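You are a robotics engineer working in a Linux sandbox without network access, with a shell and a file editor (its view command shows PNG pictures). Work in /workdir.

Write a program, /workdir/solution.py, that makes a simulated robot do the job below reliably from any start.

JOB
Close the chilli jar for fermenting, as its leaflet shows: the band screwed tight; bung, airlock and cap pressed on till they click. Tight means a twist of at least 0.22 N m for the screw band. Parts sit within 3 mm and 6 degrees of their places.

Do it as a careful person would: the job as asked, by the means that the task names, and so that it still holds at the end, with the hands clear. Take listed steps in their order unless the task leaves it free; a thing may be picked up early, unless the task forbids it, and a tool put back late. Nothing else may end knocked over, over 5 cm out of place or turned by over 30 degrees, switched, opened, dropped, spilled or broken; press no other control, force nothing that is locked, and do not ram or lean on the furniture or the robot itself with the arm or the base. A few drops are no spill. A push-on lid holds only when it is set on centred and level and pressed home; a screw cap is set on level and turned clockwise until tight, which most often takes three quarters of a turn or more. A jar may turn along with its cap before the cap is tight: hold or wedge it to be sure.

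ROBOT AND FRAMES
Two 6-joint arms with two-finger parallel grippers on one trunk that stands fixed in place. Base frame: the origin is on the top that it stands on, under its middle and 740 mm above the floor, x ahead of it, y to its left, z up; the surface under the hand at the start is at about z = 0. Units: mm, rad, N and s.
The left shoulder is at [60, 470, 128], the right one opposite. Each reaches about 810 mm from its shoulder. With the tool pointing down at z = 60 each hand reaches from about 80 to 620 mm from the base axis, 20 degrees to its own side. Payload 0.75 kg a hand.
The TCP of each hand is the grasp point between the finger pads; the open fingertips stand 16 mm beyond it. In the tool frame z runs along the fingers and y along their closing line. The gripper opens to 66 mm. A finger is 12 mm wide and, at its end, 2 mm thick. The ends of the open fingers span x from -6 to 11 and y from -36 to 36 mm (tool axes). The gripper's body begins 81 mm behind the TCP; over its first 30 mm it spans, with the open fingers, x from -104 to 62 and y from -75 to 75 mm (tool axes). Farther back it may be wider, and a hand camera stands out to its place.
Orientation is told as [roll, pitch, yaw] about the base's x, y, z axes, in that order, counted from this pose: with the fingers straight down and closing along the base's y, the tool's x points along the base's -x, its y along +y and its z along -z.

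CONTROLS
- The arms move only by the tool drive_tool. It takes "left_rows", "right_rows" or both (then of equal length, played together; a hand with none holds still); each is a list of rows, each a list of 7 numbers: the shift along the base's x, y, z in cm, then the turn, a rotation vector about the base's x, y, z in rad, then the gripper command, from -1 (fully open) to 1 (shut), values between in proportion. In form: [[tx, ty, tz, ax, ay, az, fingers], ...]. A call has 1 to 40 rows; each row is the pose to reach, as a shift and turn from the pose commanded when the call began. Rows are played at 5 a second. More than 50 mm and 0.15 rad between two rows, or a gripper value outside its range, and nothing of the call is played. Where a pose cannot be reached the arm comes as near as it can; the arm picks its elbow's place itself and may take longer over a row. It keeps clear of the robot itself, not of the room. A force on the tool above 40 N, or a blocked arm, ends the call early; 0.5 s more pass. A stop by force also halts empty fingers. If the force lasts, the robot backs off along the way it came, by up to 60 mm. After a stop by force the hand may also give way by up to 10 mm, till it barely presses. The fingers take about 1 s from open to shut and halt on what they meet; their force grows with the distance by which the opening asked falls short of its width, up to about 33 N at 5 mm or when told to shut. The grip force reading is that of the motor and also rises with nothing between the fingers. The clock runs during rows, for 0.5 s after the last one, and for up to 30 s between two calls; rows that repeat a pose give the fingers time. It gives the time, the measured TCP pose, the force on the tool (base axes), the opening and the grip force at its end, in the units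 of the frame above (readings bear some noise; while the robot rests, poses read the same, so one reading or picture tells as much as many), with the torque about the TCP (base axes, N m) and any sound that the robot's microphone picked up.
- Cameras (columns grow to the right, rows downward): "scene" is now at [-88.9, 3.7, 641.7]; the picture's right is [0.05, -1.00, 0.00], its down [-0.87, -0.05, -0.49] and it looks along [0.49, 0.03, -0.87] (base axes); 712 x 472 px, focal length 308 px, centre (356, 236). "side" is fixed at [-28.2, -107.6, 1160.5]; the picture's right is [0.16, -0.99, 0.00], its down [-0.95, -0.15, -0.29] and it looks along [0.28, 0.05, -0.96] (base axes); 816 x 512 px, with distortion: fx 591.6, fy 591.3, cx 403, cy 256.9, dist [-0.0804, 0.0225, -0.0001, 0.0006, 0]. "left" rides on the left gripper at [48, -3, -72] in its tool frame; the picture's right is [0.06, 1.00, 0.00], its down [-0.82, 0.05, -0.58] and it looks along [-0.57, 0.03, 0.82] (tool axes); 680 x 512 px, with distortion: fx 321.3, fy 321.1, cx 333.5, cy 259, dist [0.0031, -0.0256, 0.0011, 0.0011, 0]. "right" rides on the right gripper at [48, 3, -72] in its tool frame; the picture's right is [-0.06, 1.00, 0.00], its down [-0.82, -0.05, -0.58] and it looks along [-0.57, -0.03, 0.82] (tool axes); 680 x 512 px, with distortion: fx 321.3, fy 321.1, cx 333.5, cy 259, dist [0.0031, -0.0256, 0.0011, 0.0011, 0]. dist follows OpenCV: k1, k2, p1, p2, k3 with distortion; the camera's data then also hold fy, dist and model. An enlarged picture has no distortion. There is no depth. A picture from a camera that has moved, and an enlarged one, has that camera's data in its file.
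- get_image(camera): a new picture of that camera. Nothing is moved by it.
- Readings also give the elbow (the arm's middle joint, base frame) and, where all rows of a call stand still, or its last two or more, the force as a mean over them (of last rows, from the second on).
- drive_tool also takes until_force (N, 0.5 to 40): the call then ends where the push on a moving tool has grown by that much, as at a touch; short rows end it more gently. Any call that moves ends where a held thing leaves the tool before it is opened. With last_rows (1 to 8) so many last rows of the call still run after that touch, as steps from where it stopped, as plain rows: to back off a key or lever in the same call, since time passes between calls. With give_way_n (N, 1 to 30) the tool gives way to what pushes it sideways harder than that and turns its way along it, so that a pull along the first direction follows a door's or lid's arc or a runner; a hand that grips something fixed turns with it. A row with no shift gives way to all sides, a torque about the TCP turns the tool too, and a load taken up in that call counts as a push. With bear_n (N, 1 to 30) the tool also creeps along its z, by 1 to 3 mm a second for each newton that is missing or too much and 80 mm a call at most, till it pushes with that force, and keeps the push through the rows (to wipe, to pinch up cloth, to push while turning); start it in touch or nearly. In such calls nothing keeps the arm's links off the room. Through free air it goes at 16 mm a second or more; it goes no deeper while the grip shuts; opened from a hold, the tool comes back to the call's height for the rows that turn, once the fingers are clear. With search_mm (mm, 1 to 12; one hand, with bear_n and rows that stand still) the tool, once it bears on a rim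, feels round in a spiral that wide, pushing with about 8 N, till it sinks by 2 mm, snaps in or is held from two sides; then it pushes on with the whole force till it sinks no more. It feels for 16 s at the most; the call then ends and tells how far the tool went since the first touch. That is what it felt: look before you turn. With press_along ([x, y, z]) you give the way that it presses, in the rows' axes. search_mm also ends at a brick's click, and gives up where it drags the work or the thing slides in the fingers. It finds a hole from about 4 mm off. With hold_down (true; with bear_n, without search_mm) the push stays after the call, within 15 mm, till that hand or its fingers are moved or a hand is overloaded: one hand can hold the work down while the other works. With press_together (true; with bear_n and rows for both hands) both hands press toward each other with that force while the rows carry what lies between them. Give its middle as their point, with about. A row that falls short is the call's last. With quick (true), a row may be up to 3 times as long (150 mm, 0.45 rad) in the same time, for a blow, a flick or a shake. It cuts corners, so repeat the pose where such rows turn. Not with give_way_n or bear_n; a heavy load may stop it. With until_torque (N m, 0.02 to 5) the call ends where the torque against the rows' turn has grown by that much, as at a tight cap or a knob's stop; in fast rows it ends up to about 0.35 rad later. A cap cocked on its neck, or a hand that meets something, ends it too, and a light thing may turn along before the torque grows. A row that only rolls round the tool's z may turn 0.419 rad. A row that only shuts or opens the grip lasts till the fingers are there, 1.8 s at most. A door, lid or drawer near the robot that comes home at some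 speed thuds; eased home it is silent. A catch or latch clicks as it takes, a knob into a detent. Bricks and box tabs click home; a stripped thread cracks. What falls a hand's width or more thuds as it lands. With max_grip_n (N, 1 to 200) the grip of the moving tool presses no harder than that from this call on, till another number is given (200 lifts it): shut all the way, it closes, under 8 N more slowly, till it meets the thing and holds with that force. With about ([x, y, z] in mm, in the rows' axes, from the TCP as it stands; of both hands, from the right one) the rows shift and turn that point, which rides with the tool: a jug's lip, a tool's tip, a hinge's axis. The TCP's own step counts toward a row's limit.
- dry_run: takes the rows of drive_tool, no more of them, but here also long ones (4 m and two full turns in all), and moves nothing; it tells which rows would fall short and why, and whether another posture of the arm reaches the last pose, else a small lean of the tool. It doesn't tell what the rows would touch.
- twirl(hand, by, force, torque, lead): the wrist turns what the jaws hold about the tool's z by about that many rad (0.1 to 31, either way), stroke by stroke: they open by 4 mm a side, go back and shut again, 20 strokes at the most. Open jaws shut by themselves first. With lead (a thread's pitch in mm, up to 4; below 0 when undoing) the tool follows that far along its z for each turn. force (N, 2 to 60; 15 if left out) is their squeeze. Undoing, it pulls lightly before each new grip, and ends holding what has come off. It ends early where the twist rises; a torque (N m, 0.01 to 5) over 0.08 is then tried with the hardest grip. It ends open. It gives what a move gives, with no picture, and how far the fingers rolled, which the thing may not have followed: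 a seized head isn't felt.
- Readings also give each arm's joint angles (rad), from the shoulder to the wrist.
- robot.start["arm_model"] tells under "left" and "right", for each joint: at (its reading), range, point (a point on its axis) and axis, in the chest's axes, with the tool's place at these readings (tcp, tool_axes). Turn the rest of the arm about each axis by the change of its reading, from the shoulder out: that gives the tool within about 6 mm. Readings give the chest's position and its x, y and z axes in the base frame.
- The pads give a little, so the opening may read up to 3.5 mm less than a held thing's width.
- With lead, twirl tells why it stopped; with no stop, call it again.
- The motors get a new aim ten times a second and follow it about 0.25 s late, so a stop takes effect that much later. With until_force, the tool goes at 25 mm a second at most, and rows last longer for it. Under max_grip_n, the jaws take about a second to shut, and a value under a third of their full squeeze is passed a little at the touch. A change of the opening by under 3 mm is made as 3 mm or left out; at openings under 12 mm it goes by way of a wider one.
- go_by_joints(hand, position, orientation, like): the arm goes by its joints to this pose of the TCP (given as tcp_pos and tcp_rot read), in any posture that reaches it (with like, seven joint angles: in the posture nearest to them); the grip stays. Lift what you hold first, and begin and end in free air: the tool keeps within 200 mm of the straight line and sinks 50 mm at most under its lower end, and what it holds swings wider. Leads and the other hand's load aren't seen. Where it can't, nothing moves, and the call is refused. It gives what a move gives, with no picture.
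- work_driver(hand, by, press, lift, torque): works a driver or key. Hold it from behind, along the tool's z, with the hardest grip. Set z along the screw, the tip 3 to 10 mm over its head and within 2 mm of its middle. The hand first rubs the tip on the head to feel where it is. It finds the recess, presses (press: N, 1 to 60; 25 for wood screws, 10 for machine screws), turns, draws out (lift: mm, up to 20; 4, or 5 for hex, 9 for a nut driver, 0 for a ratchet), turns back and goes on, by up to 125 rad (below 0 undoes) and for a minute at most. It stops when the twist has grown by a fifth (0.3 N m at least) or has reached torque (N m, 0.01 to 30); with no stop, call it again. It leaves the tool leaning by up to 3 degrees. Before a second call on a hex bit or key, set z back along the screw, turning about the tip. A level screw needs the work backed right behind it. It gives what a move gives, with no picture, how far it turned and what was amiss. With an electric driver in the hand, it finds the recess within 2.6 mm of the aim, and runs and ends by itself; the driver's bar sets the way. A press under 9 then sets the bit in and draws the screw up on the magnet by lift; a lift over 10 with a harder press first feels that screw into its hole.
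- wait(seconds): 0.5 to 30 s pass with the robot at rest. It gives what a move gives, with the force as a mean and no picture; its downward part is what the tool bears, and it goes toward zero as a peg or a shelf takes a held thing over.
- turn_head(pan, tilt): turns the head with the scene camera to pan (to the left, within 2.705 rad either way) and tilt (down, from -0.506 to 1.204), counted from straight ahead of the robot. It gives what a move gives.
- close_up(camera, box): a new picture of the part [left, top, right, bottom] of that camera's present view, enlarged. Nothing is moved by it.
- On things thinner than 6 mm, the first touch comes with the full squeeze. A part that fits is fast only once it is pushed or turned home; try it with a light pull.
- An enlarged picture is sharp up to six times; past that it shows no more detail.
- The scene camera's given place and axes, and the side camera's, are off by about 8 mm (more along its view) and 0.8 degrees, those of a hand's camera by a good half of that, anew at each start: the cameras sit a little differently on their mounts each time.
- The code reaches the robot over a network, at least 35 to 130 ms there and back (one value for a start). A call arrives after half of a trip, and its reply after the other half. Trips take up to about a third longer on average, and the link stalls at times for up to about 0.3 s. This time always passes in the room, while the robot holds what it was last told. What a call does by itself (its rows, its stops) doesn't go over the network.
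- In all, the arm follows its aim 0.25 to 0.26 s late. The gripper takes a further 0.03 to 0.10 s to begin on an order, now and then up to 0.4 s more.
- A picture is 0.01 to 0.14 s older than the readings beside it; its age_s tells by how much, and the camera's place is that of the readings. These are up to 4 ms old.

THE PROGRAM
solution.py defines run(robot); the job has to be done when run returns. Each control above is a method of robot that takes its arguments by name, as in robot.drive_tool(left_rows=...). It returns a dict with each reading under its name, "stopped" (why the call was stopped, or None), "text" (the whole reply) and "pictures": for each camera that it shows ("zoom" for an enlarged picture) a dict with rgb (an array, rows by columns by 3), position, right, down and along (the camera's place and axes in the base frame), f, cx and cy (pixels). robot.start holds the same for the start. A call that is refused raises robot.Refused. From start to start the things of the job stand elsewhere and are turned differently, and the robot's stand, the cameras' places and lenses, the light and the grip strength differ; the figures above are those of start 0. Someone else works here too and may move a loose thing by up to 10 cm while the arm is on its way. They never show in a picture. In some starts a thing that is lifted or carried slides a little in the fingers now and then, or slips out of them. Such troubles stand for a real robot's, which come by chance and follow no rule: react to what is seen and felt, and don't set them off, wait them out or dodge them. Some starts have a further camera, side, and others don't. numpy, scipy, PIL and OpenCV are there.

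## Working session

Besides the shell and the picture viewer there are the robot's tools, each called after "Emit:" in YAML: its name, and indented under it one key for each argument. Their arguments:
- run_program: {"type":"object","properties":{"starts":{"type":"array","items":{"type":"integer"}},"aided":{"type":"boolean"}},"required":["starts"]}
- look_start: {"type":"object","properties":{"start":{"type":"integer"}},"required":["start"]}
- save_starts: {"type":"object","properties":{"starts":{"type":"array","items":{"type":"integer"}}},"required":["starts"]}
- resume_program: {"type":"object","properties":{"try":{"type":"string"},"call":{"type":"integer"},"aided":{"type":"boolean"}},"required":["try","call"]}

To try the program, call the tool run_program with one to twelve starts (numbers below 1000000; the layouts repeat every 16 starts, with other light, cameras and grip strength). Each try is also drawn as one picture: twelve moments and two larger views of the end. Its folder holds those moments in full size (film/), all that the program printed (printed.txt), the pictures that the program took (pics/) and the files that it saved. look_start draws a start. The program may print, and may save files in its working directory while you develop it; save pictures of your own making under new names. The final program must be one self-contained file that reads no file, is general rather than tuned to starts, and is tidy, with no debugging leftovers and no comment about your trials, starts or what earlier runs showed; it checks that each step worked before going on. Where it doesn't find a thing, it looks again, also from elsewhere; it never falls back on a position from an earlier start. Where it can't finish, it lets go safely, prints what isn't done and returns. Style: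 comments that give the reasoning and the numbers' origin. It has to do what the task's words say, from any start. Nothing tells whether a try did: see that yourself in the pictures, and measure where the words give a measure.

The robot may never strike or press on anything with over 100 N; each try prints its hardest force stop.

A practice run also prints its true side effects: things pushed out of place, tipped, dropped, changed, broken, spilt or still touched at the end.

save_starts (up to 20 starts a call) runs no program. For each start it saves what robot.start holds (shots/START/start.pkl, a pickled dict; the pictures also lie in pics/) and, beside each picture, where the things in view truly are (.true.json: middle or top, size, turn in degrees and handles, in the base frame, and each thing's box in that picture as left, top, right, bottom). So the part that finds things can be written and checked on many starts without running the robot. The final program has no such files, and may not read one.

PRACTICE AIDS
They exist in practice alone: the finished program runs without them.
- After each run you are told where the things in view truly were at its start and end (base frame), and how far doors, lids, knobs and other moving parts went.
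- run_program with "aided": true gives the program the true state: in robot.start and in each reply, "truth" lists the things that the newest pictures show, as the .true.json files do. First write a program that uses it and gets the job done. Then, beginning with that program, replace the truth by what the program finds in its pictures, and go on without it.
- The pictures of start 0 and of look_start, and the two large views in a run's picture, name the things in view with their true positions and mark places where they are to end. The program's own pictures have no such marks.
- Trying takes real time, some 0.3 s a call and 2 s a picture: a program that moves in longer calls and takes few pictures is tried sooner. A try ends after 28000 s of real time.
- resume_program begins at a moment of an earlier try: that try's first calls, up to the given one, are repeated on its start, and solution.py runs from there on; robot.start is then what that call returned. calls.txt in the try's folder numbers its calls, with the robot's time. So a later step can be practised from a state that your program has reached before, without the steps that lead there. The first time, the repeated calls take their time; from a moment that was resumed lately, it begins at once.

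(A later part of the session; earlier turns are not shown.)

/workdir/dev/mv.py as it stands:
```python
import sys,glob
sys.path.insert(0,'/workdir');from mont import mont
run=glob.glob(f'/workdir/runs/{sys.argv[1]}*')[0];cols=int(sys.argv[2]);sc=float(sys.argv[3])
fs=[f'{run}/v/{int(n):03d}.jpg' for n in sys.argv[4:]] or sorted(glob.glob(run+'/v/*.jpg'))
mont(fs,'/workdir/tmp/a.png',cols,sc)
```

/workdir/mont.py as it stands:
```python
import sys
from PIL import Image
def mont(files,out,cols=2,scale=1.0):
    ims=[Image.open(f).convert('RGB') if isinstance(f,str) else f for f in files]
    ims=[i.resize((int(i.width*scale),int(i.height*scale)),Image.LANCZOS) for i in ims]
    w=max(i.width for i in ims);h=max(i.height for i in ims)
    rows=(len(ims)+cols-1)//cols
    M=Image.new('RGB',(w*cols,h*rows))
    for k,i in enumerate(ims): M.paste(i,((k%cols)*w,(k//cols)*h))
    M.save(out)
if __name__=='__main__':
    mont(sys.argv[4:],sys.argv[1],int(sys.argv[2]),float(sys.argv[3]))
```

```bash
cd /workdir; sed -n 1355,1368p runs/050_start112/log.txt | cut -c1-200; sed -n 1844,1863p runs/050_start112/log.txt | cut -c1-200; grep -a "FIND\|FOUND\|PICK" runs/050_start112/log.txt | grep bung | cut -c1-150
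```

```text
  v54 airlock like 0.71
  v54 airlock sup 0.73 sh 1.00 at [ 224.9 -112.    15.8] ax [-44.   36.7  -0.3] d [2.4 2.1 4.6]
  v54 airlock like 0.80
    jar (array([240.5, 144. ,   0.1]), array([0., 0., 1.])) 0.0 True None False
    weight (array([334.4, 229.8,   0. ]), array([0., 0., 1.])) 0.0 True None False
    seal (array([135.8, 294.9,  16. ]), array([0., 0., 1.])) 16.0 True None False
    insert (array([378.9, 150.6,   0. ]), array([0., 0., 1.])) 0.0 True None False
    band (array([378.5, 361.3,  -0.1]), array([0., 0., 1.])) 0.0 True None False
    bung (array([122.6, 322.2,  27.5]), array([-0.81,  0.59,  0.  ])) 16.0 True None False
    airlock (array([ 224.9, -112.2,   16. ]), array([-0.77,  0.64,  0.  ])) 0.0 True None False
    float (array([290.4,  -2.9,  -0. ]), array([0., 0., 1.])) 0.0 True None False
    cap (array([201.3,  39.7,   0. ]), array([0., 0., 1.])) 0.0 True None False
CHECKPOINT 054 call 54
STEP weight t 116.8 cpu 43
STEP bung t 489.4 cpu 56
PICK bung left cost 7.1 lean 100 at [123. 322.  28.] [-0.81  0.59  0.  ] q [ 1.11 -0.34  2.61  0.07  1.01  0.45]
  #293 t497 l n2 [0. 0. 0.]  p [239.8, 137.5, 169.1] F [-0.1, 3.4, -0.6] T [0.01, 0.07, -0.06] w 66.0 0.0
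  #294 t500 l n10 [-82.68 137.91  -0.4 ]  p [156.0, 272.3, 171.9] F [2.7, -5.6, 1.7] T [-0.02, -0.11, -0.09] w 66.0 0.2
  #295 t501 l n6 [-26.37  42.74 -14.66]  p [130.6, 315.6, 159.4] F [2.2, -4.9, 2.4] T [-0.06, -0.08, -0.1] w 66.0 0.1
  v296 jar sup 0.55 sh 1.00 at [237.7 146.9   1. ] ax [ 0.1 -0.1 57.3] d [-0.9  0.4  0.8]
  v296 cap sup 0.59 sh 1.00 at [200.6  41.1   1.4] ax [-0.2 -0.1 57.3] d [-1.  -0.3  1. ]
  v296 float sup 0.59 sh 1.00 at [290.5  -1.3  -0.8] ax [ 0.7  0.1 57.3] d [ 0.2 -0.2 -0.7]
  v296 jar like 0.72
  #297 t504 l n5 [ -1.38  -2.6  -53.1 ]  p [128.8, 315.9, 108.7] F [1.0, -1.1, 2.6] T [0.06, 0.04, 0.07] w 66.0 0.1
  v298 bung sup 0.37 sh 1.00 at [113.1 312.5  25.7] ax [-46.8  32.4  -6.4] d [1.1 0.2 0. ]
  v298 bung like 0.58
  #299 t505 l n4 [-15.74  -6.01 -39.06]  p [114.0, 308.3, 68.7] F [2.5, 0.1, 3.3] T [0.09, 0.0, -0.15] w 66.0 0.0
  #300 t506 l n2 [0.63 2.51 3.99]  p [112.7, 311.0, 70.5] F [0.3, -5.3, 0.1] T [-0.06, -0.09, 0.06] w 66.0 0.1
  v301 bung sup 0.32 sh 1.00 at [129.6 325.1  28.4] ax [-45.8  31.3 -14.4] d [ 2.   0.2 -0.5]
  v301 bung like 0.05
TROUBLE the bung is not where it was
  #302 t508 l n4 [ 8.01 -6.84 43.6 ]  p [117.8, 308.0, 109.4] F [-1.6, -0.3, -5.7] T [-0.13, -0.01, 0.07] w 66.0 0.1
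CHECKPOINT 302 call 302
STEP bung t 507.7 cpu 63
PICK bung left cost 7.1 lean 100 at [123. 322.  28.] [-0.81  0.59  0.  ] q [ 1.11 -0.34  2.61  0.07  1.01  0.45]
FIND bung [122.6  322.19   0.  ]
FOUND bung [101. 291.  12.] [-0.82  0.57  0.  ] 0.0
FIND bung [101.09 290.56   0.  ]
FOUND bung [121. 322.  28.] [-0.82  0.57  0.  ] 16.0
PICK bung left cost 9.1 lean 100 at [121. 322.  28.] [-0.82  0.57  0.  ] q [ 1.12 -0.34  2.61  0.08  1.01  0.47]
FIND bung [121.26 322.29   0.  ]
FOUND bung [121. 321.  28.] [-0.82  0.57  0.  ] 16.0
PICK bung left cost 8.7 lean 120 at [121. 321.  28.] [-0.82  0.57  0.  ] q [ 0.99 -0.07  2.45  0.17  1.24 -2.84]
FIND bung [120.64 320.87   0.  ]
FOUND bung [115. 313.  28.] [-0.83  0.56  0.  ] 16.0
PICK bung left cost 11.1 lean 100 at [115. 313.  28.] [-0.83  0.56  0.  ] q [ 1.17 -0.32  2.6   0.09  1.    0.52]
FIND bung [114.79 313.15   0.  ]
FOUND bung [117. 316.  28.] [-0.83  0.56  0.  ] 16.0
PICK bung left cost 10.7 lean 120 at [117. 316.  28.] [-0.83  0.56  0.  ] q [ 1.02 -0.06  2.45  0.19  1.23 -2.82]
FIND bung [116.73 315.99   0.  ]
FOUND bung [116. 315.  28.] [-0.83  0.56  0.  ] 16.0
PICK bung left cost 12.9 lean 90 at [116. 315.  28.] [-0.83  0.56  0.  ] q [ 1.51 -0.28  2.58 -0.21  1.04  1.03]
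FIND bung [115.74 314.73   0.  ]
FOUND bung [114. 313.  28.] [-0.83  0.56  0.  ] 16.0
PICK bung left cost 13.1 lean 100 at [114. 313.  28.] [-0.83  0.56  0.  ] q [ 1.17 -0.32  2.6   0.09  1.    0.52]
PICK bung left cost 12.6 lean 120 at [114. 313.  28.] [-0.83  0.56  0.  ] q [ 1.03 -0.06  2.44  0.19  1.23 -2.81]
FIND bung [114.2 313.    0. ]
FOUND bung [118. 318.  28.] [-0.83  0.56  0.  ] 16.0
PICK bung left cost 13.5 lean 100 at [118. 318.  28.] [-0.83  0.56  0.  ] q [ 0.85 -0.39  2.68  0.33  0.97  0.03]
FIND bung [118.06 317.81   0.  ]
FOUND bung [121. 322.  28.] [-0.83  0.55  0.  ] 16.0
PICK bung left cost 14.9 lean 90 at [121. 322.  28.] [-0.83  0.55  0.  ] q [ 1.47 -0.3   2.6  -0.21  1.04  1.01]
FIND bung [121.   321.83   0.  ]
FOUND bung [120. 320.  28.] [-0.83  0.56  0.  ] 16.0
PICK bung left cost 14.6 lean 110 at [120. 320.  28.] [-0.83  0.56  0.  ] q [ 1.25 -0.11  2.46 -0.01  1.2  -2.43]
```

```bash
cd /workdir; ls runs/050_start112/v | grep jpg | tr '\n' ' '; echo; ls runs/050_start111/v | grep jpg | head -30| tr '\n' ' '; echo; python3 dev/mv.py 050_start112 3 0.8 003 004 005 298 301 304
```

```text
005.jpg 006.jpg 007.jpg 008.jpg 009.jpg 010.jpg 015.jpg 018.jpg 020.jpg 023.jpg 025.jpg 031.jpg 034.jpg 036.jpg 039.jpg 041.jpg 048.jpg 054.jpg 060.jpg 062.jpg 067.jpg 078.jpg 080.jpg 109.jpg 113.jpg 125.jpg 129.jpg 131.jpg 133.jpg 143.jpg 146.jpg 164.jpg 168.jpg 170.jpg 172.jpg 184.jpg 187.jpg 204.jpg 208.jpg 210.jpg 212.jpg 227.jpg 230.jpg 258.jpg 292.jpg 296.jpg 298.jpg 301.jpg 305.jpg 309.jpg 313.jpg 317.jpg 321.jpg 323.jpg 325.jpg 329.jpg 333.jpg 338.jpg 340.jpg 345.jpg 349.jpg 353.jpg 355.jpg 358.jpg 362.jpg 366.jpg 371.jpg 373.jpg 378.jpg 382.jpg 386.jpg 388.jpg 392.jpg 396.jpg 400.jpg 402.jpg 405.jpg 423.jpg 425.jpg 430.jpg 434.jpg 438.jpg 440.jpg 442.jpg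 446.jpg 450.jpg 454.jpg 456.jpg 460.jpg 464.jpg 469.jpg 471.jpg 
005.jpg 006.jpg 007.jpg 008.jpg 009.jpg 010.jpg 015.jpg 018.jpg 020.jpg 023.jpg 025.jpg 031.jpg 034.jpg 037.jpg 040.jpg 042.jpg 046.jpg 049.jpg 053.jpg 058.jpg 062.jpg 080.jpg 083.jpg 087.jpg 091.jpg 095.jpg 108.jpg 110.jpg 122.jpg 124.jpg Traceback (most recent call last):
  File "/workdir/dev/mv.py", line 5, in <module>
    mont(fs,'/workdir/tmp/a.png',cols,sc)
    ~~~~^^^^^^^^^^^^^^^^^^^^^^^^^^^^^^^^^
  File "/workdir/mont.py", line 4, in mont
    ims=[Image.open(f).convert('RGB') if isinstance(f,str) else f for f in files]
         ~~~~~~~~~~^^^
    fp = builtins.open(filename, "rb")
FileNotFoundError: [Errno 2] No such file or directory: '/workdir/runs/050_start112/v/003.jpg'
```

View /workdir/tmp/a.png

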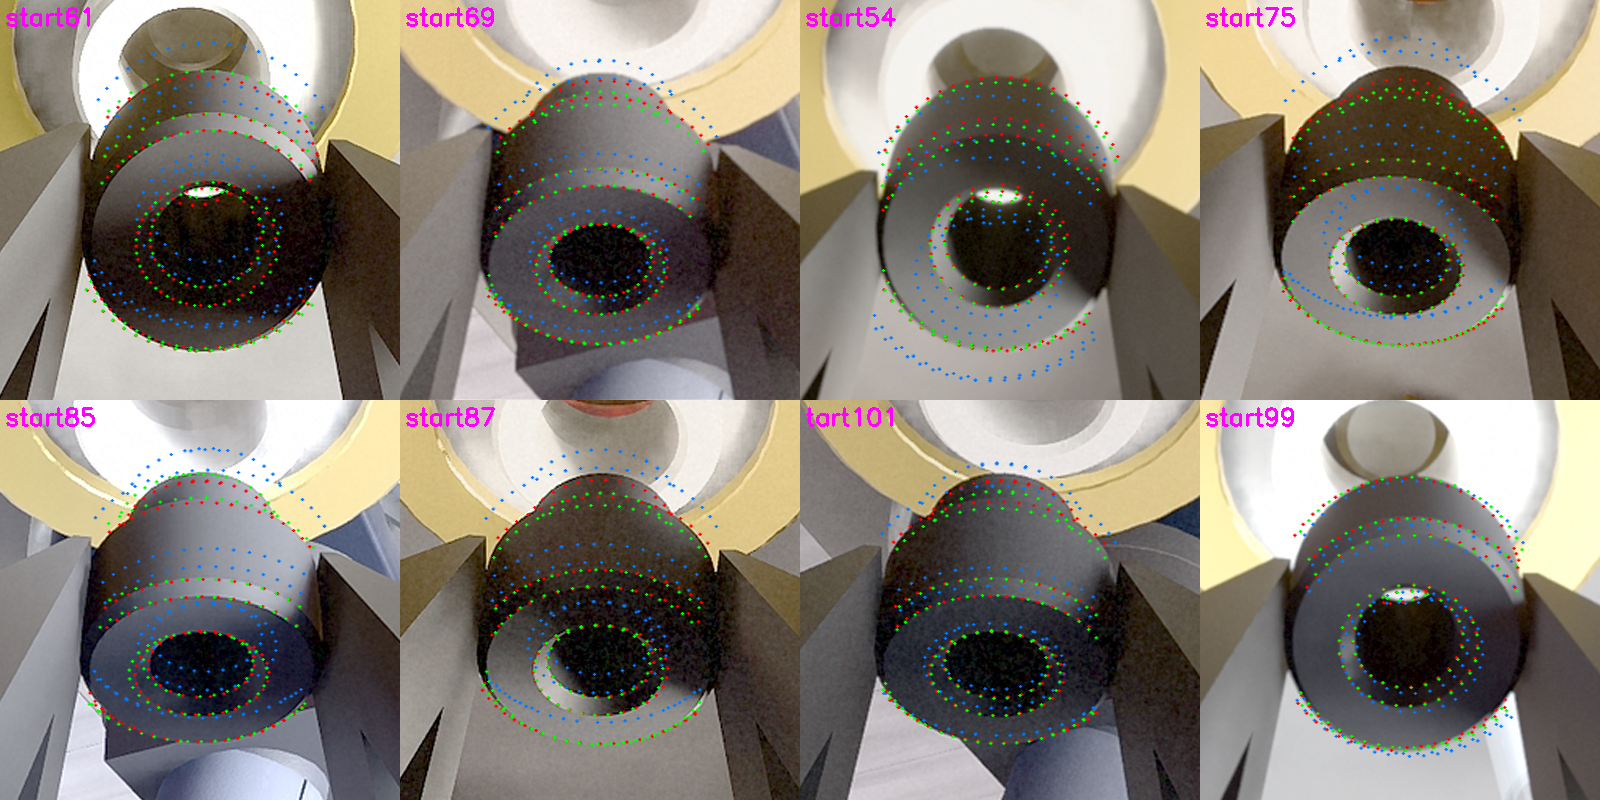

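```bash
cd /workdir; python3 dev/mv.py 050_start112 3 0.75 5 6 7 8 9 10 48 298 301
```

```text
(no output)
```

View /workdir/tmp/a.png

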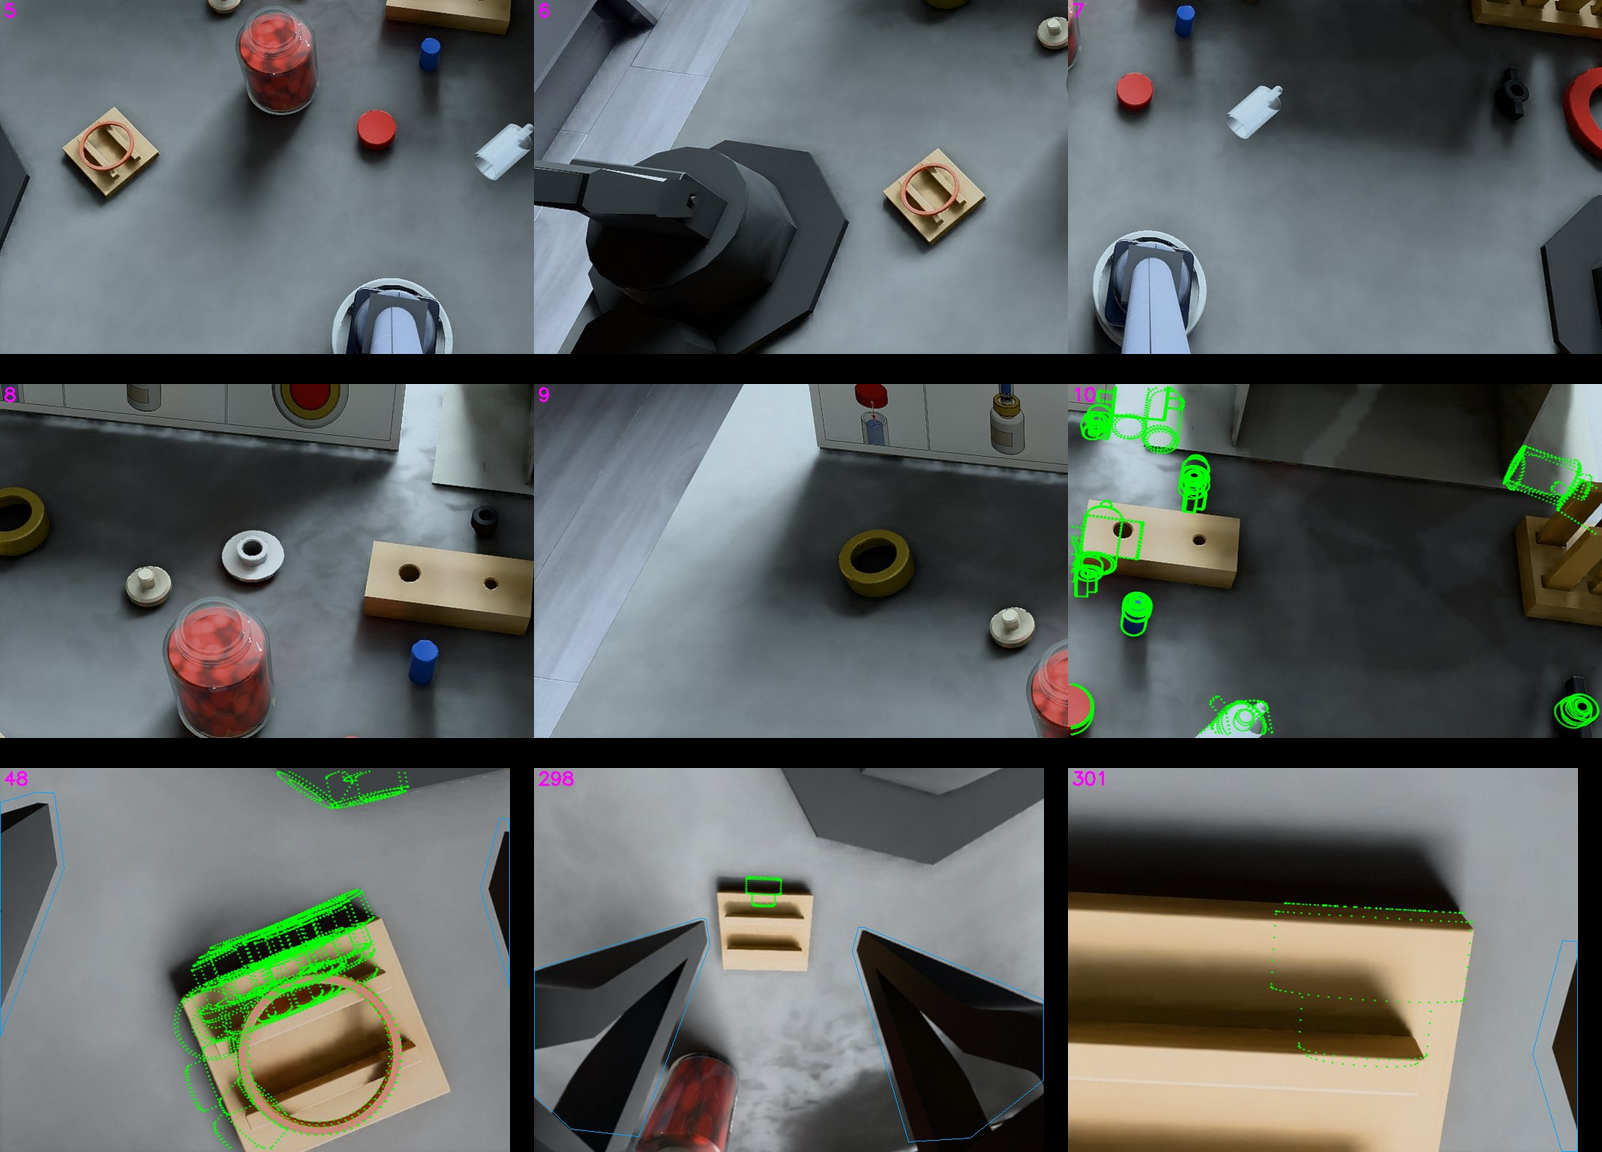

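```bash
cd /workdir; grep -a -A1 "v10 bung sup" runs/050_start112/log.txt | grep -a -v "^--" | paste - - | awk '{print $0}' | cut -c1-140 | sort -k1,1 | awk '{ if ($NF>0.3) print }' | head -40; python3 dev/mv.py 050_start111 3 0.75 7 10 46 49 53 58 62 80 83
```

```text
  v10 bung sup 0.15 sh 1.00 at [423.6 -51.1  21.7] ax [ -0.   -0.  -57.3] d [ 0.4 -0.6  1. ]	  v10 bung like 0.31
  v10 bung sup 0.47 sh 1.00 at [438.3 -47.2   6.6] ax [ 0.4  0.1 57.3] d [ 4.1  2.9 -1.7]	  v10 bung like 0.38
  v10 bung sup 0.48 sh 1.00 at [442.4 -47.7   1.7] ax [ 0.4  0.1 57.3] d [ 1.7 -0.2 -2. ]	  v10 bung like 0.39
```

View /workdir/tmp/a.png

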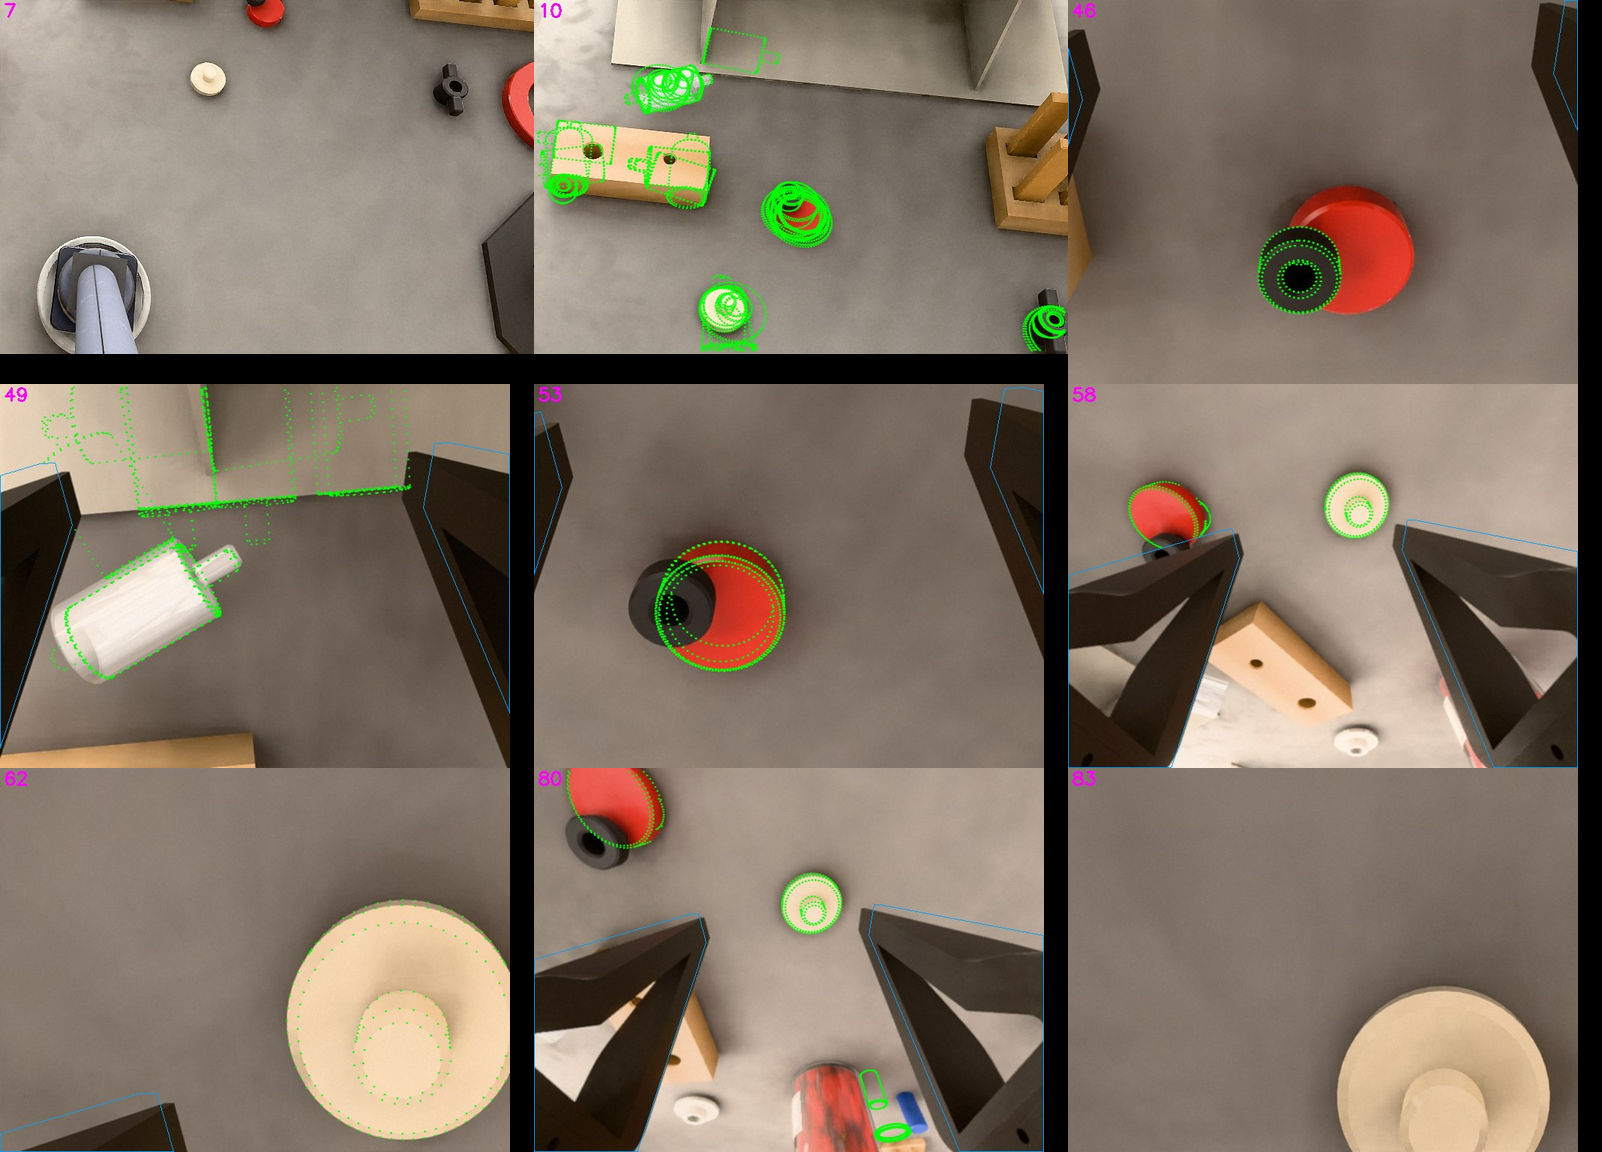

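```bash
cd /workdir; cat src/d_survey.py; awk '/^  v(15|18|20|23|25|31|34|37|40|42) /' runs/050_start111/log.txt | cut -c1-120 | tail -52; grep -a -A1 "v10 \(bung\|cap\) sup" runs/050_start111/log.txt | grep -a -v "^--" | paste - - | cut -c1-140 | awk '{ if ($NF>0.3) print }' | head -20
```

```text
# ---------------------------------------------------------------- self-calibration

class Survey:
    """Where the hands and cameras truly are, worked out from everything that they have seen.

    The readings are some mm and degrees off, but smoothly and repeatably so. Each upright part
    is a landmark of known height, and all sightings of all landmarks are adjusted together.
    """

    # Doubt before any sighting. A camera's mount: shift, then turn, as the robot's data give them.
    HAND_MOUNT, HEAD_MOUNT = [2.5, 2.5, 4.5] + [0.008] * 3, [7, 7, 12] + [0.014] * 3
    ARM = [0.03] * 6 + [0.03, 0.04, 0.06, 0.06] + [2] * 3 + [1.5] * 2

    def __init__(self, chains, mounts):
        self.chains, self.mounts = chains, mounts
        self.doubt = {'scene': self.HEAD_MOUNT, **{side: self.HAND_MOUNT + self.ARM for side in chains}}
        self.flaws = {camera: np.zeros(len(doubt)) for camera, doubt in self.doubt.items()}
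        self.sightings = {camera: [] for camera in self.doubt}
        self.fingers = {side: [] for side in chains}
        self.marks, self.priors = [], []
        self.ends = np.cumsum([0] + [len(doubt) for doubt in self.doubt.values()])
        self.adjust(1)

    def tool(self, side, q):
        return self.chains[side].tool(q, self.flaws[side][6:])

    def joints(self, side, T):
        """The joint readings at which the tool truly has the pose T."""
        chain = self.chains[side]
        q = chain.solve(T)
        for _ in range(4):
            q = chain.solve(T @ inv(self.tool(side, q)) @ chain.tool(q))
        return q

    def camera(self, camera, stance, flaws=None):
        flaws = self.flaws[camera] if flaws is None else flaws
        if camera != 'scene':
            stance = self.chains[camera].tool(stance, flaws[6:]) @ self.mounts[camera]
        return stance @ pose(rot(flaws[3:6]), flaws[:3])

    def new_mark(self, origin, doubt):
        """A landmark within this doubt of the origin in x and y, and within 0.3 mm of its level."""
        self.marks.append(np.array(origin, float))
        self.priors.append([origin, [doubt, doubt, 0.3]])
        self.adjust(1)
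        return len(self.marks) - 1

    def add(self, view, mark, found, radius):
        """Note a sighting; its doubt is widened by what the shapes and the arm's model leave out."""
        seen = inv(view.pose) @ found.pose
        sight = seen[:3, 3] @ seen[:3, :3]
        doubt = inv(found.sureness) + np.diag([0.2 ** 2 + (0.001 * norm(sight)) ** 2] * 3 + [0.008 ** 2] * 2)
        doubt[:3, :3] += np.outer(sight, sight) * (0.004 + 0.25 * norm(sight) / view.f / radius) ** 2
        self.sightings[view.camera].append((view.stance, mark, seen, inv(np.linalg.cholesky(doubt))))

    def add_fingers(self, view, found):
        doubt = inv(found.sureness) + np.diag([0.25 ** 2] * 3 + [0.008 ** 2] * 3)
        self.fingers[view.camera].append((inv(view.pose) @ found.pose, inv(np.linalg.cholesky(doubt))))

    def misfits(self, camera, flaws, marks):
        """Each sighting's misfit in units of its doubt, padded to six numbers."""
        rows = []
        if self.sightings[camera]:
            stance, mark, seen, whiten = map(np.array, zip(*self.sightings[camera]))
            T = self.camera(camera, stance, flaws) @ seen
            off = np.einsum('nij,ni->nj', T[:, :3, :3], marks[mark] - T[:, :3, 3])
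            off = np.c_[off, -T[:, 2, 1], T[:, 2, 0]]
            rows.append(np.c_[np.einsum('nij,nj->ni', whiten, off), np.zeros(len(off))])
        for seen, whiten in self.fingers.get(camera, []):
            off = inv(self.mounts[camera] @ pose(rot(flaws[3:6]), flaws[:3]) @ seen)
            rows.append([whiten @ np.r_[off[:3, 3], rotvec(off[:3, :3])]])
        return np.vstack(rows) if rows else np.zeros((0, 6))

    def adjust(self, rounds=3):
        """Gauss-Newton steps; a sighting that disagrees with the rest loses its weight."""
        ends, priors = self.ends, np.reshape(self.priors, (-1, 2, 3))
        stiffness = np.concatenate([*self.doubt.values(), priors[:, 1].ravel()]) ** -2.0
        for _ in range(rounds):
            marks = np.array(self.marks).reshape(-1, 3)
            off = np.concatenate([*self.flaws.values(), (marks - priors[:, 0]).ravel()])
            normal, push = np.diag(stiffness), -stiffness * off
            for first, (camera, flaws) in zip(ends, self.flaws.items()):
                misfit = self.misfits(camera, flaws, marks)
                if not len(misfit):
                    continue
                slopes = np.zeros(misfit.shape + off.shape)
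                for k, step in enumerate(np.eye(len(flaws)) * 1e-5):
                    slopes[..., first + k] = (self.misfits(camera, flaws + step, marks) - misfit) / 1e-5
                mark = np.array([sighting[1] for sighting in self.sightings[camera]], int)
                for k, step in enumerate((X, Y, Z)):
                    change = self.misfits(camera, flaws, marks + step) - misfit
                    slopes[np.arange(len(mark)), :, ends[-1] + 3 * mark + k] = change[:len(mark)]
                weight = 1 / np.sqrt(1 + (misfit ** 2).sum(1) / 12)
                slopes = (slopes * weight[:, None, None]).reshape(-1, len(off))
                normal += slopes.T @ slopes
                push -= slopes.T @ (misfit * weight[:, None]).ravel()
            step = np.linalg.solve(normal, push)
            for first, flaws in zip(ends, self.flaws.values()):
                flaws += step[first:first + len(flaws)]
            self.marks = list(marks + step[ends[-1]:].reshape(-1, 3))
        self.covariance = inv(normal)

    def scatter(self, view, point, mark=None):
        """The standard deviation, in mm, of where this point (or landmark) will show in the view."""
        flaws, first = self.flaws[view.camera], self.ends[list(self.flaws).index(view.camera)]
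        slopes = np.zeros((3, len(self.covariance)))
        local = inv(view.pose) @ np.r_[point, 1]
        base = self.camera(view.camera, view.stance) @ local
        for k, step in enumerate(np.eye(len(flaws)) * 1e-5):
            slopes[:, first + k] = (self.camera(view.camera, view.stance, flaws + step) @ local - base)[:3] / 1e-5
        if mark is not None:
            slopes[:, self.ends[-1] + 3 * mark:][:, :3] = -np.eye(3)
        return np.sqrt(np.linalg.eigvalsh(slopes @ self.covariance @ slopes.T)[-1])


  v15 jar sup 0.39 sh 1.00 at [207.8 157.5  -8.9] ax [-1.1  1.7 57.3] d [-1.  -5.1 -4.5]
  v15 float sup 0.56 sh 0.90 at [125.1 144.7  -3. ] ax [ 0.3  0.3 57.3] d [-1.2 -1.  -2.7]
  v18 jar sup 0.47 sh 1.00 at [209.5 152.    3.5] ax [ 0.1  1.  57.3] d [ 2.1 -4.3 -5.4]
  v18 float sup 0.66 sh 1.00 at [133.6 142.4  -2.3] ax [ 0.1  0.6 57.3] d [-0.  -1.9 -2.3]
  v18 insert sup 0.20 sh 0.91 at [370.2 128.5  -1.5] ax [-0.4 -0.9 57.3] d [ 0.  -0.5 -1.8]
  v18 insert like 0.06
  v18 weight sup 0.57 sh 1.00 at [ 235.4 -106.2   -0.8] ax [-0.5  1.  57.3] d [-0.4 -0.7  1.5]
  v20 jar sup 0.16 sh 1.00 at [210.3 156.1   3.8] ax [ 0.3  2.1 57.3] d [-0.6 -0.3  1. ]
  v20 jar like 0.04
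  v20 float sup 0.63 sh 1.00 at [135.1 141.7  -2.6] ax [ 0.4  0.5 57.3] d [-1.  -1.8 -2.3]
  v20 weight sup 0.57 sh 1.00 at [ 237.9 -105.    -0.1] ax [ 0.   0.7 57.3] d [ 0.2 -1.1  0.4]
  v20 cap sup 0.67 sh 0.69 at [ 335.1 -167.1   -0.5] ax [-1.3 -0.5 57.3] d [ 0.5 -1.9  0.1]
  v23 jar sup 0.04 sh 1.00 at [205.2 169.2   0.4] ax [ 0.3  0.1 57.3] d [ 0.4 -0.2  0.6]
  v23 jar like -0.00
  v23 seal sup 0.47 sh 1.00 at [114.  301.   13.8] ax [ 1.2 -0.5 57.3] d [-0.7  1.1 -2.5]
  v23 float sup 0.57 sh 0.85 at [133.9 143.6  -1.6] ax [ 0.8 -0.3 57.3] d [-1.4 -0.6 -1.9]
  v25 fingers sup 0.69 sh 1.00 at [205.5 182.8 168.6] ax [ -7.4  -3.2 -56.7] d [ 1.2  0.7 -2. ]
  v31 jar sup 0.07 sh 0.32 at [250.3 167.1  13. ] ax [ 0.2 -0.6 57.3] d [ 9.7 -0.1 -1.1]
  v31 jar like 0.01
  v31 bung sup 0.58 sh 0.92 at [ 347.3 -147.    -3.7] ax [ 0.7 -0.8 57.3] d [  8.9  -9.6 -12.8]
  v34 jar sup 0.31 sh 1.00 at [235.8 131.  -29.1] ax [ 2.4  0.4 57.2] d [-3.8 -2.1 -2. ]
  v34 insert sup 0.85 sh 0.07 at [389.8 140.2  -0.2] ax [-0.2 -0.  57.3] d [-0.7 -0.6 -1.2]
  v34 band sup 0.28 sh 1.00 at [289.6 389.3 -26.9] ax [ 0.5  0.7 57.3] d [-3.6 -3.8 -5.5]
  v37 jar sup 0.24 sh 1.00 at [200.7 160.4  -7.7] ax [-1.   0.9 57.3] d [5.4 1.8 0.2]
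  v37 jar like 0.25
  v37 insert sup 0.11 sh 1.00 at [394.1 145.3   4.5] ax [ 0.   0.1 57.3] d [-0.1  0.1  0.3]
  v37 insert like 0.02
  v37 band sup 0.03 sh 1.00 at [299.1 383.4 -11.9] ax [ 0.1 -0.1 57.3] d [-0.5 -0.7 -0.9]
  v37 band like 0.01
  v40 weight sup 0.06 sh 0.86 at [ 241.  -111.4    0.9] ax [-0.   0.  57.3] d [-2.6 -2.6  1.5]
  v40 weight like 0.00
  v40 float sup 0.41 sh 1.00 at [139.7 164.5   4.9] ax [-1.6 -1.8 57.2] d [ 0.5  0.9 -0.1]
  v42 fingers sup 0.50 sh 0.98 at [225.    0.3 172.6] ax [  6.   -3.1 -56.9] d [ 0.5 -0.8  0.4]
  v10 cap sup 0.55 sh 1.00 at [ 329.8 -173.4    2.7] ax [-0.  -0.1 57.3] d [ 1.9 -0.4 -0.2]	  v10 cap like 0.54
  v10 cap sup 0.55 sh 1.00 at [ 331.4 -174.2    0.2] ax [-0.1  0.  57.3] d [0.3 0.7 2.4]	  v10 cap like 0.54
  v10 cap sup 0.55 sh 1.00 at [ 332.9 -174.8   -2.1] ax [-0.2  0.1 57.3] d [-1.2  1.4  4.6]	  v10 cap like 0.54
  v10 cap sup 0.55 sh 1.00 at [ 328.3 -172.7    5. ] ax [ 0.1 -0.2 57.3] d [ 3.4  0.9 -3.1]	  v10 cap like 0.54
  v10 bung sup 0.61 sh 0.96 at [ 342.  -160.9    5.4] ax [-0.1  0.  57.3] d [-3.1  0.9  4.8]	  v10 bung like 0.83
```

```bash
cd /workdir; python3 dev/mv.py 050_start111 3 0.75 15 18 20 23 31 34 37 40 42
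```

```text
(no output)
```

View /workdir/tmp/a.png

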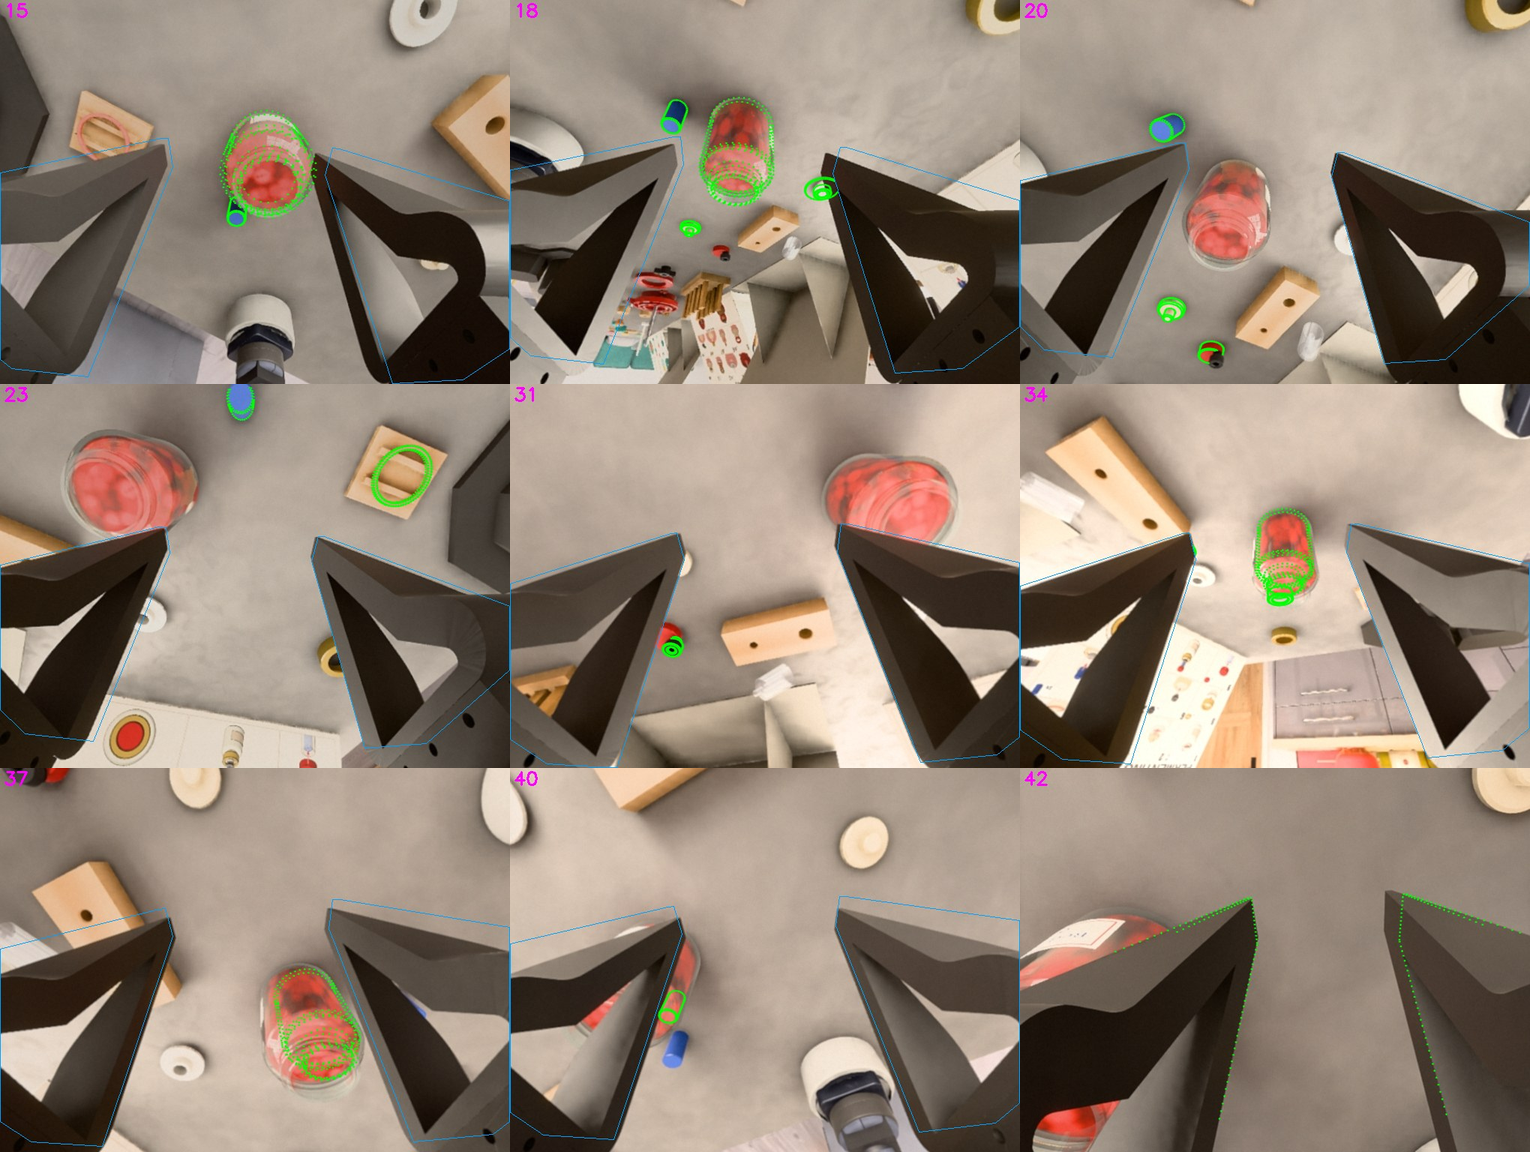

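```bash
cd /workdir; ls dev; cat dev/off.py; ls runs | awk -F_ '{print $1}' | uniq -c | awk '{printf "%s:%s ",$2,$1}'; ls runs/050_start111 | head -30 | tr '\n' ' '; ls runs/050_start111/pics | head -12 | tr '\n' ' '; cat runs/050_start111/pics/015*.json | head -c 900; df -h /workdir | tail -1
```

```text
__pycache__
a1.py
a2.py
a3.py
a4.py
a5.py
a6.py
ck.py
d1.py
d10.py
d11.py
d2.py
d3.py
d4.py
d5.py
d6.py
d7.py
d8.py
d9.py
dl.py
f1.py
fake.py
g1.py
g2.py
geo.py
h1.py
h2.py
h3.py
h4.py
h5.py
h6.py
h7.py
hooks.py
k1.py
k2.py
kin.py
lg.sh
lib.py
main.py
mv.py
off.py
old_job.txt
p1.py
p2.py
r1.py
r2.py
r3.py
r4.py
s1.py
shapes.py
sum.sh
t1.py
tr.sh
vis.py
x1.py
x10.py
x11.py
x2.py
x3.py
x4.py
x5.py
x6.py
x7.py
xb.py
xp.py
import sys;sys.path.insert(0,'/workdir/dev');sys.path.insert(0,'/workdir')
from main import *
import main,glob,json,pickle,re,time,os
from PIL import Image
from mont import mont
np.set_printoptions(precision=2,suppress=True,linewidth=220)
LONG={'jar':'chilli jar','weight':'stoneware weight','seal':'rubber seal','insert':'lid insert','band':'screw band','bung':'rubber bung','airlock':'airlock','float':'airlock float','cap':'airlock cap'}
def truth(s):return {x['name']:x for x in json.load(open(f'/workdir/shots/{s%16}/pics/000_scene.true.json'))['things']}
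def load(run,n):
    fs=[g for g in sorted(glob.glob(f'{run}/pics/*.png')) if '/000_' not in g];k=numbers(run).index(n);sm=lambda g:np.array(Image.open(g).convert('RGB').resize((64,48)),float)
    ref=sm(f'{run}/v/{n:03d}.jpg');f=min(fs[max(k-3,0):k+5],key=lambda g:np.abs(sm(g)-ref).mean());p=json.load(open(f[:-4]+'.json'));p['rgb']=np.array(Image.open(f).convert('RGB'))
    d=pickle.load(open(f'{run}/v/{n:03d}.pkl','rb'));v=View(p,d['camera'],d['stance']);v.pose=d['pose'];v.n=n;v.d=d
    v.blocked=np.unpackbits(d['blocked'])[:v.blocked.size].reshape(v.blocked.shape).copy()
    v.solids=[(SHAPES.get(k,FILLING),T) for k,T in d['solids']];return v
def numbers(run):return [int(os.path.basename(f)[:3]) for f in sorted(glob.glob(run+'/v/*.pkl')) if '/000.' not in f]
def draw(v,items,crop=None):
    im=v.rgb.copy()
    for sh,T in items:
        for p in outline(v,sh,T)[1][::2]:cv2.circle(im,tuple(np.round(p*8).astype(int)),5,(0,255,0),-1,cv2.LINE_AA,3)
    return Image.fromarray(im)
002:1 003:1 004:1 005:2 006:3 007:2 008:1 009:12 010:2 011:1 012:1 013:1 014:1 015:1 016:1 017:1 018:1 019:1 020:1 021:1 022:1 023:1 024:1 025:1 026:2 027:1 028:1 029:1 030:6 031:3 032:1 033:6 034:6 035:1 036:6 037:1 038:1 039:1 040:1 041:12 042:1 043:1 044:1 045:1 046:1 047:12 048:1 049:1 050:12 calls.txt ck_053.pkl ck_076.pkl ck_084.pkl ck_104.pkl ck_117.pkl ck_133.pkl ck_147.pkl ck_165.pkl ck_182.pkl ck_190.pkl ck_199.pkl ck_208.pkl ck_220.pkl film film.png log.txt pics plays.pkl printed.txt solution.py v 000_left.json 000_left.png 000_right.json 000_right.png 000_scene.json 000_scene.png 000_side.json 000_side.png 002_scene.json 002_scene.png 005_zoom.json 005_zoom.png /dev/vda        252G   19G   63G  23% /cat: 'runs/050_start111/pics/015*.json': No such file or directory
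```

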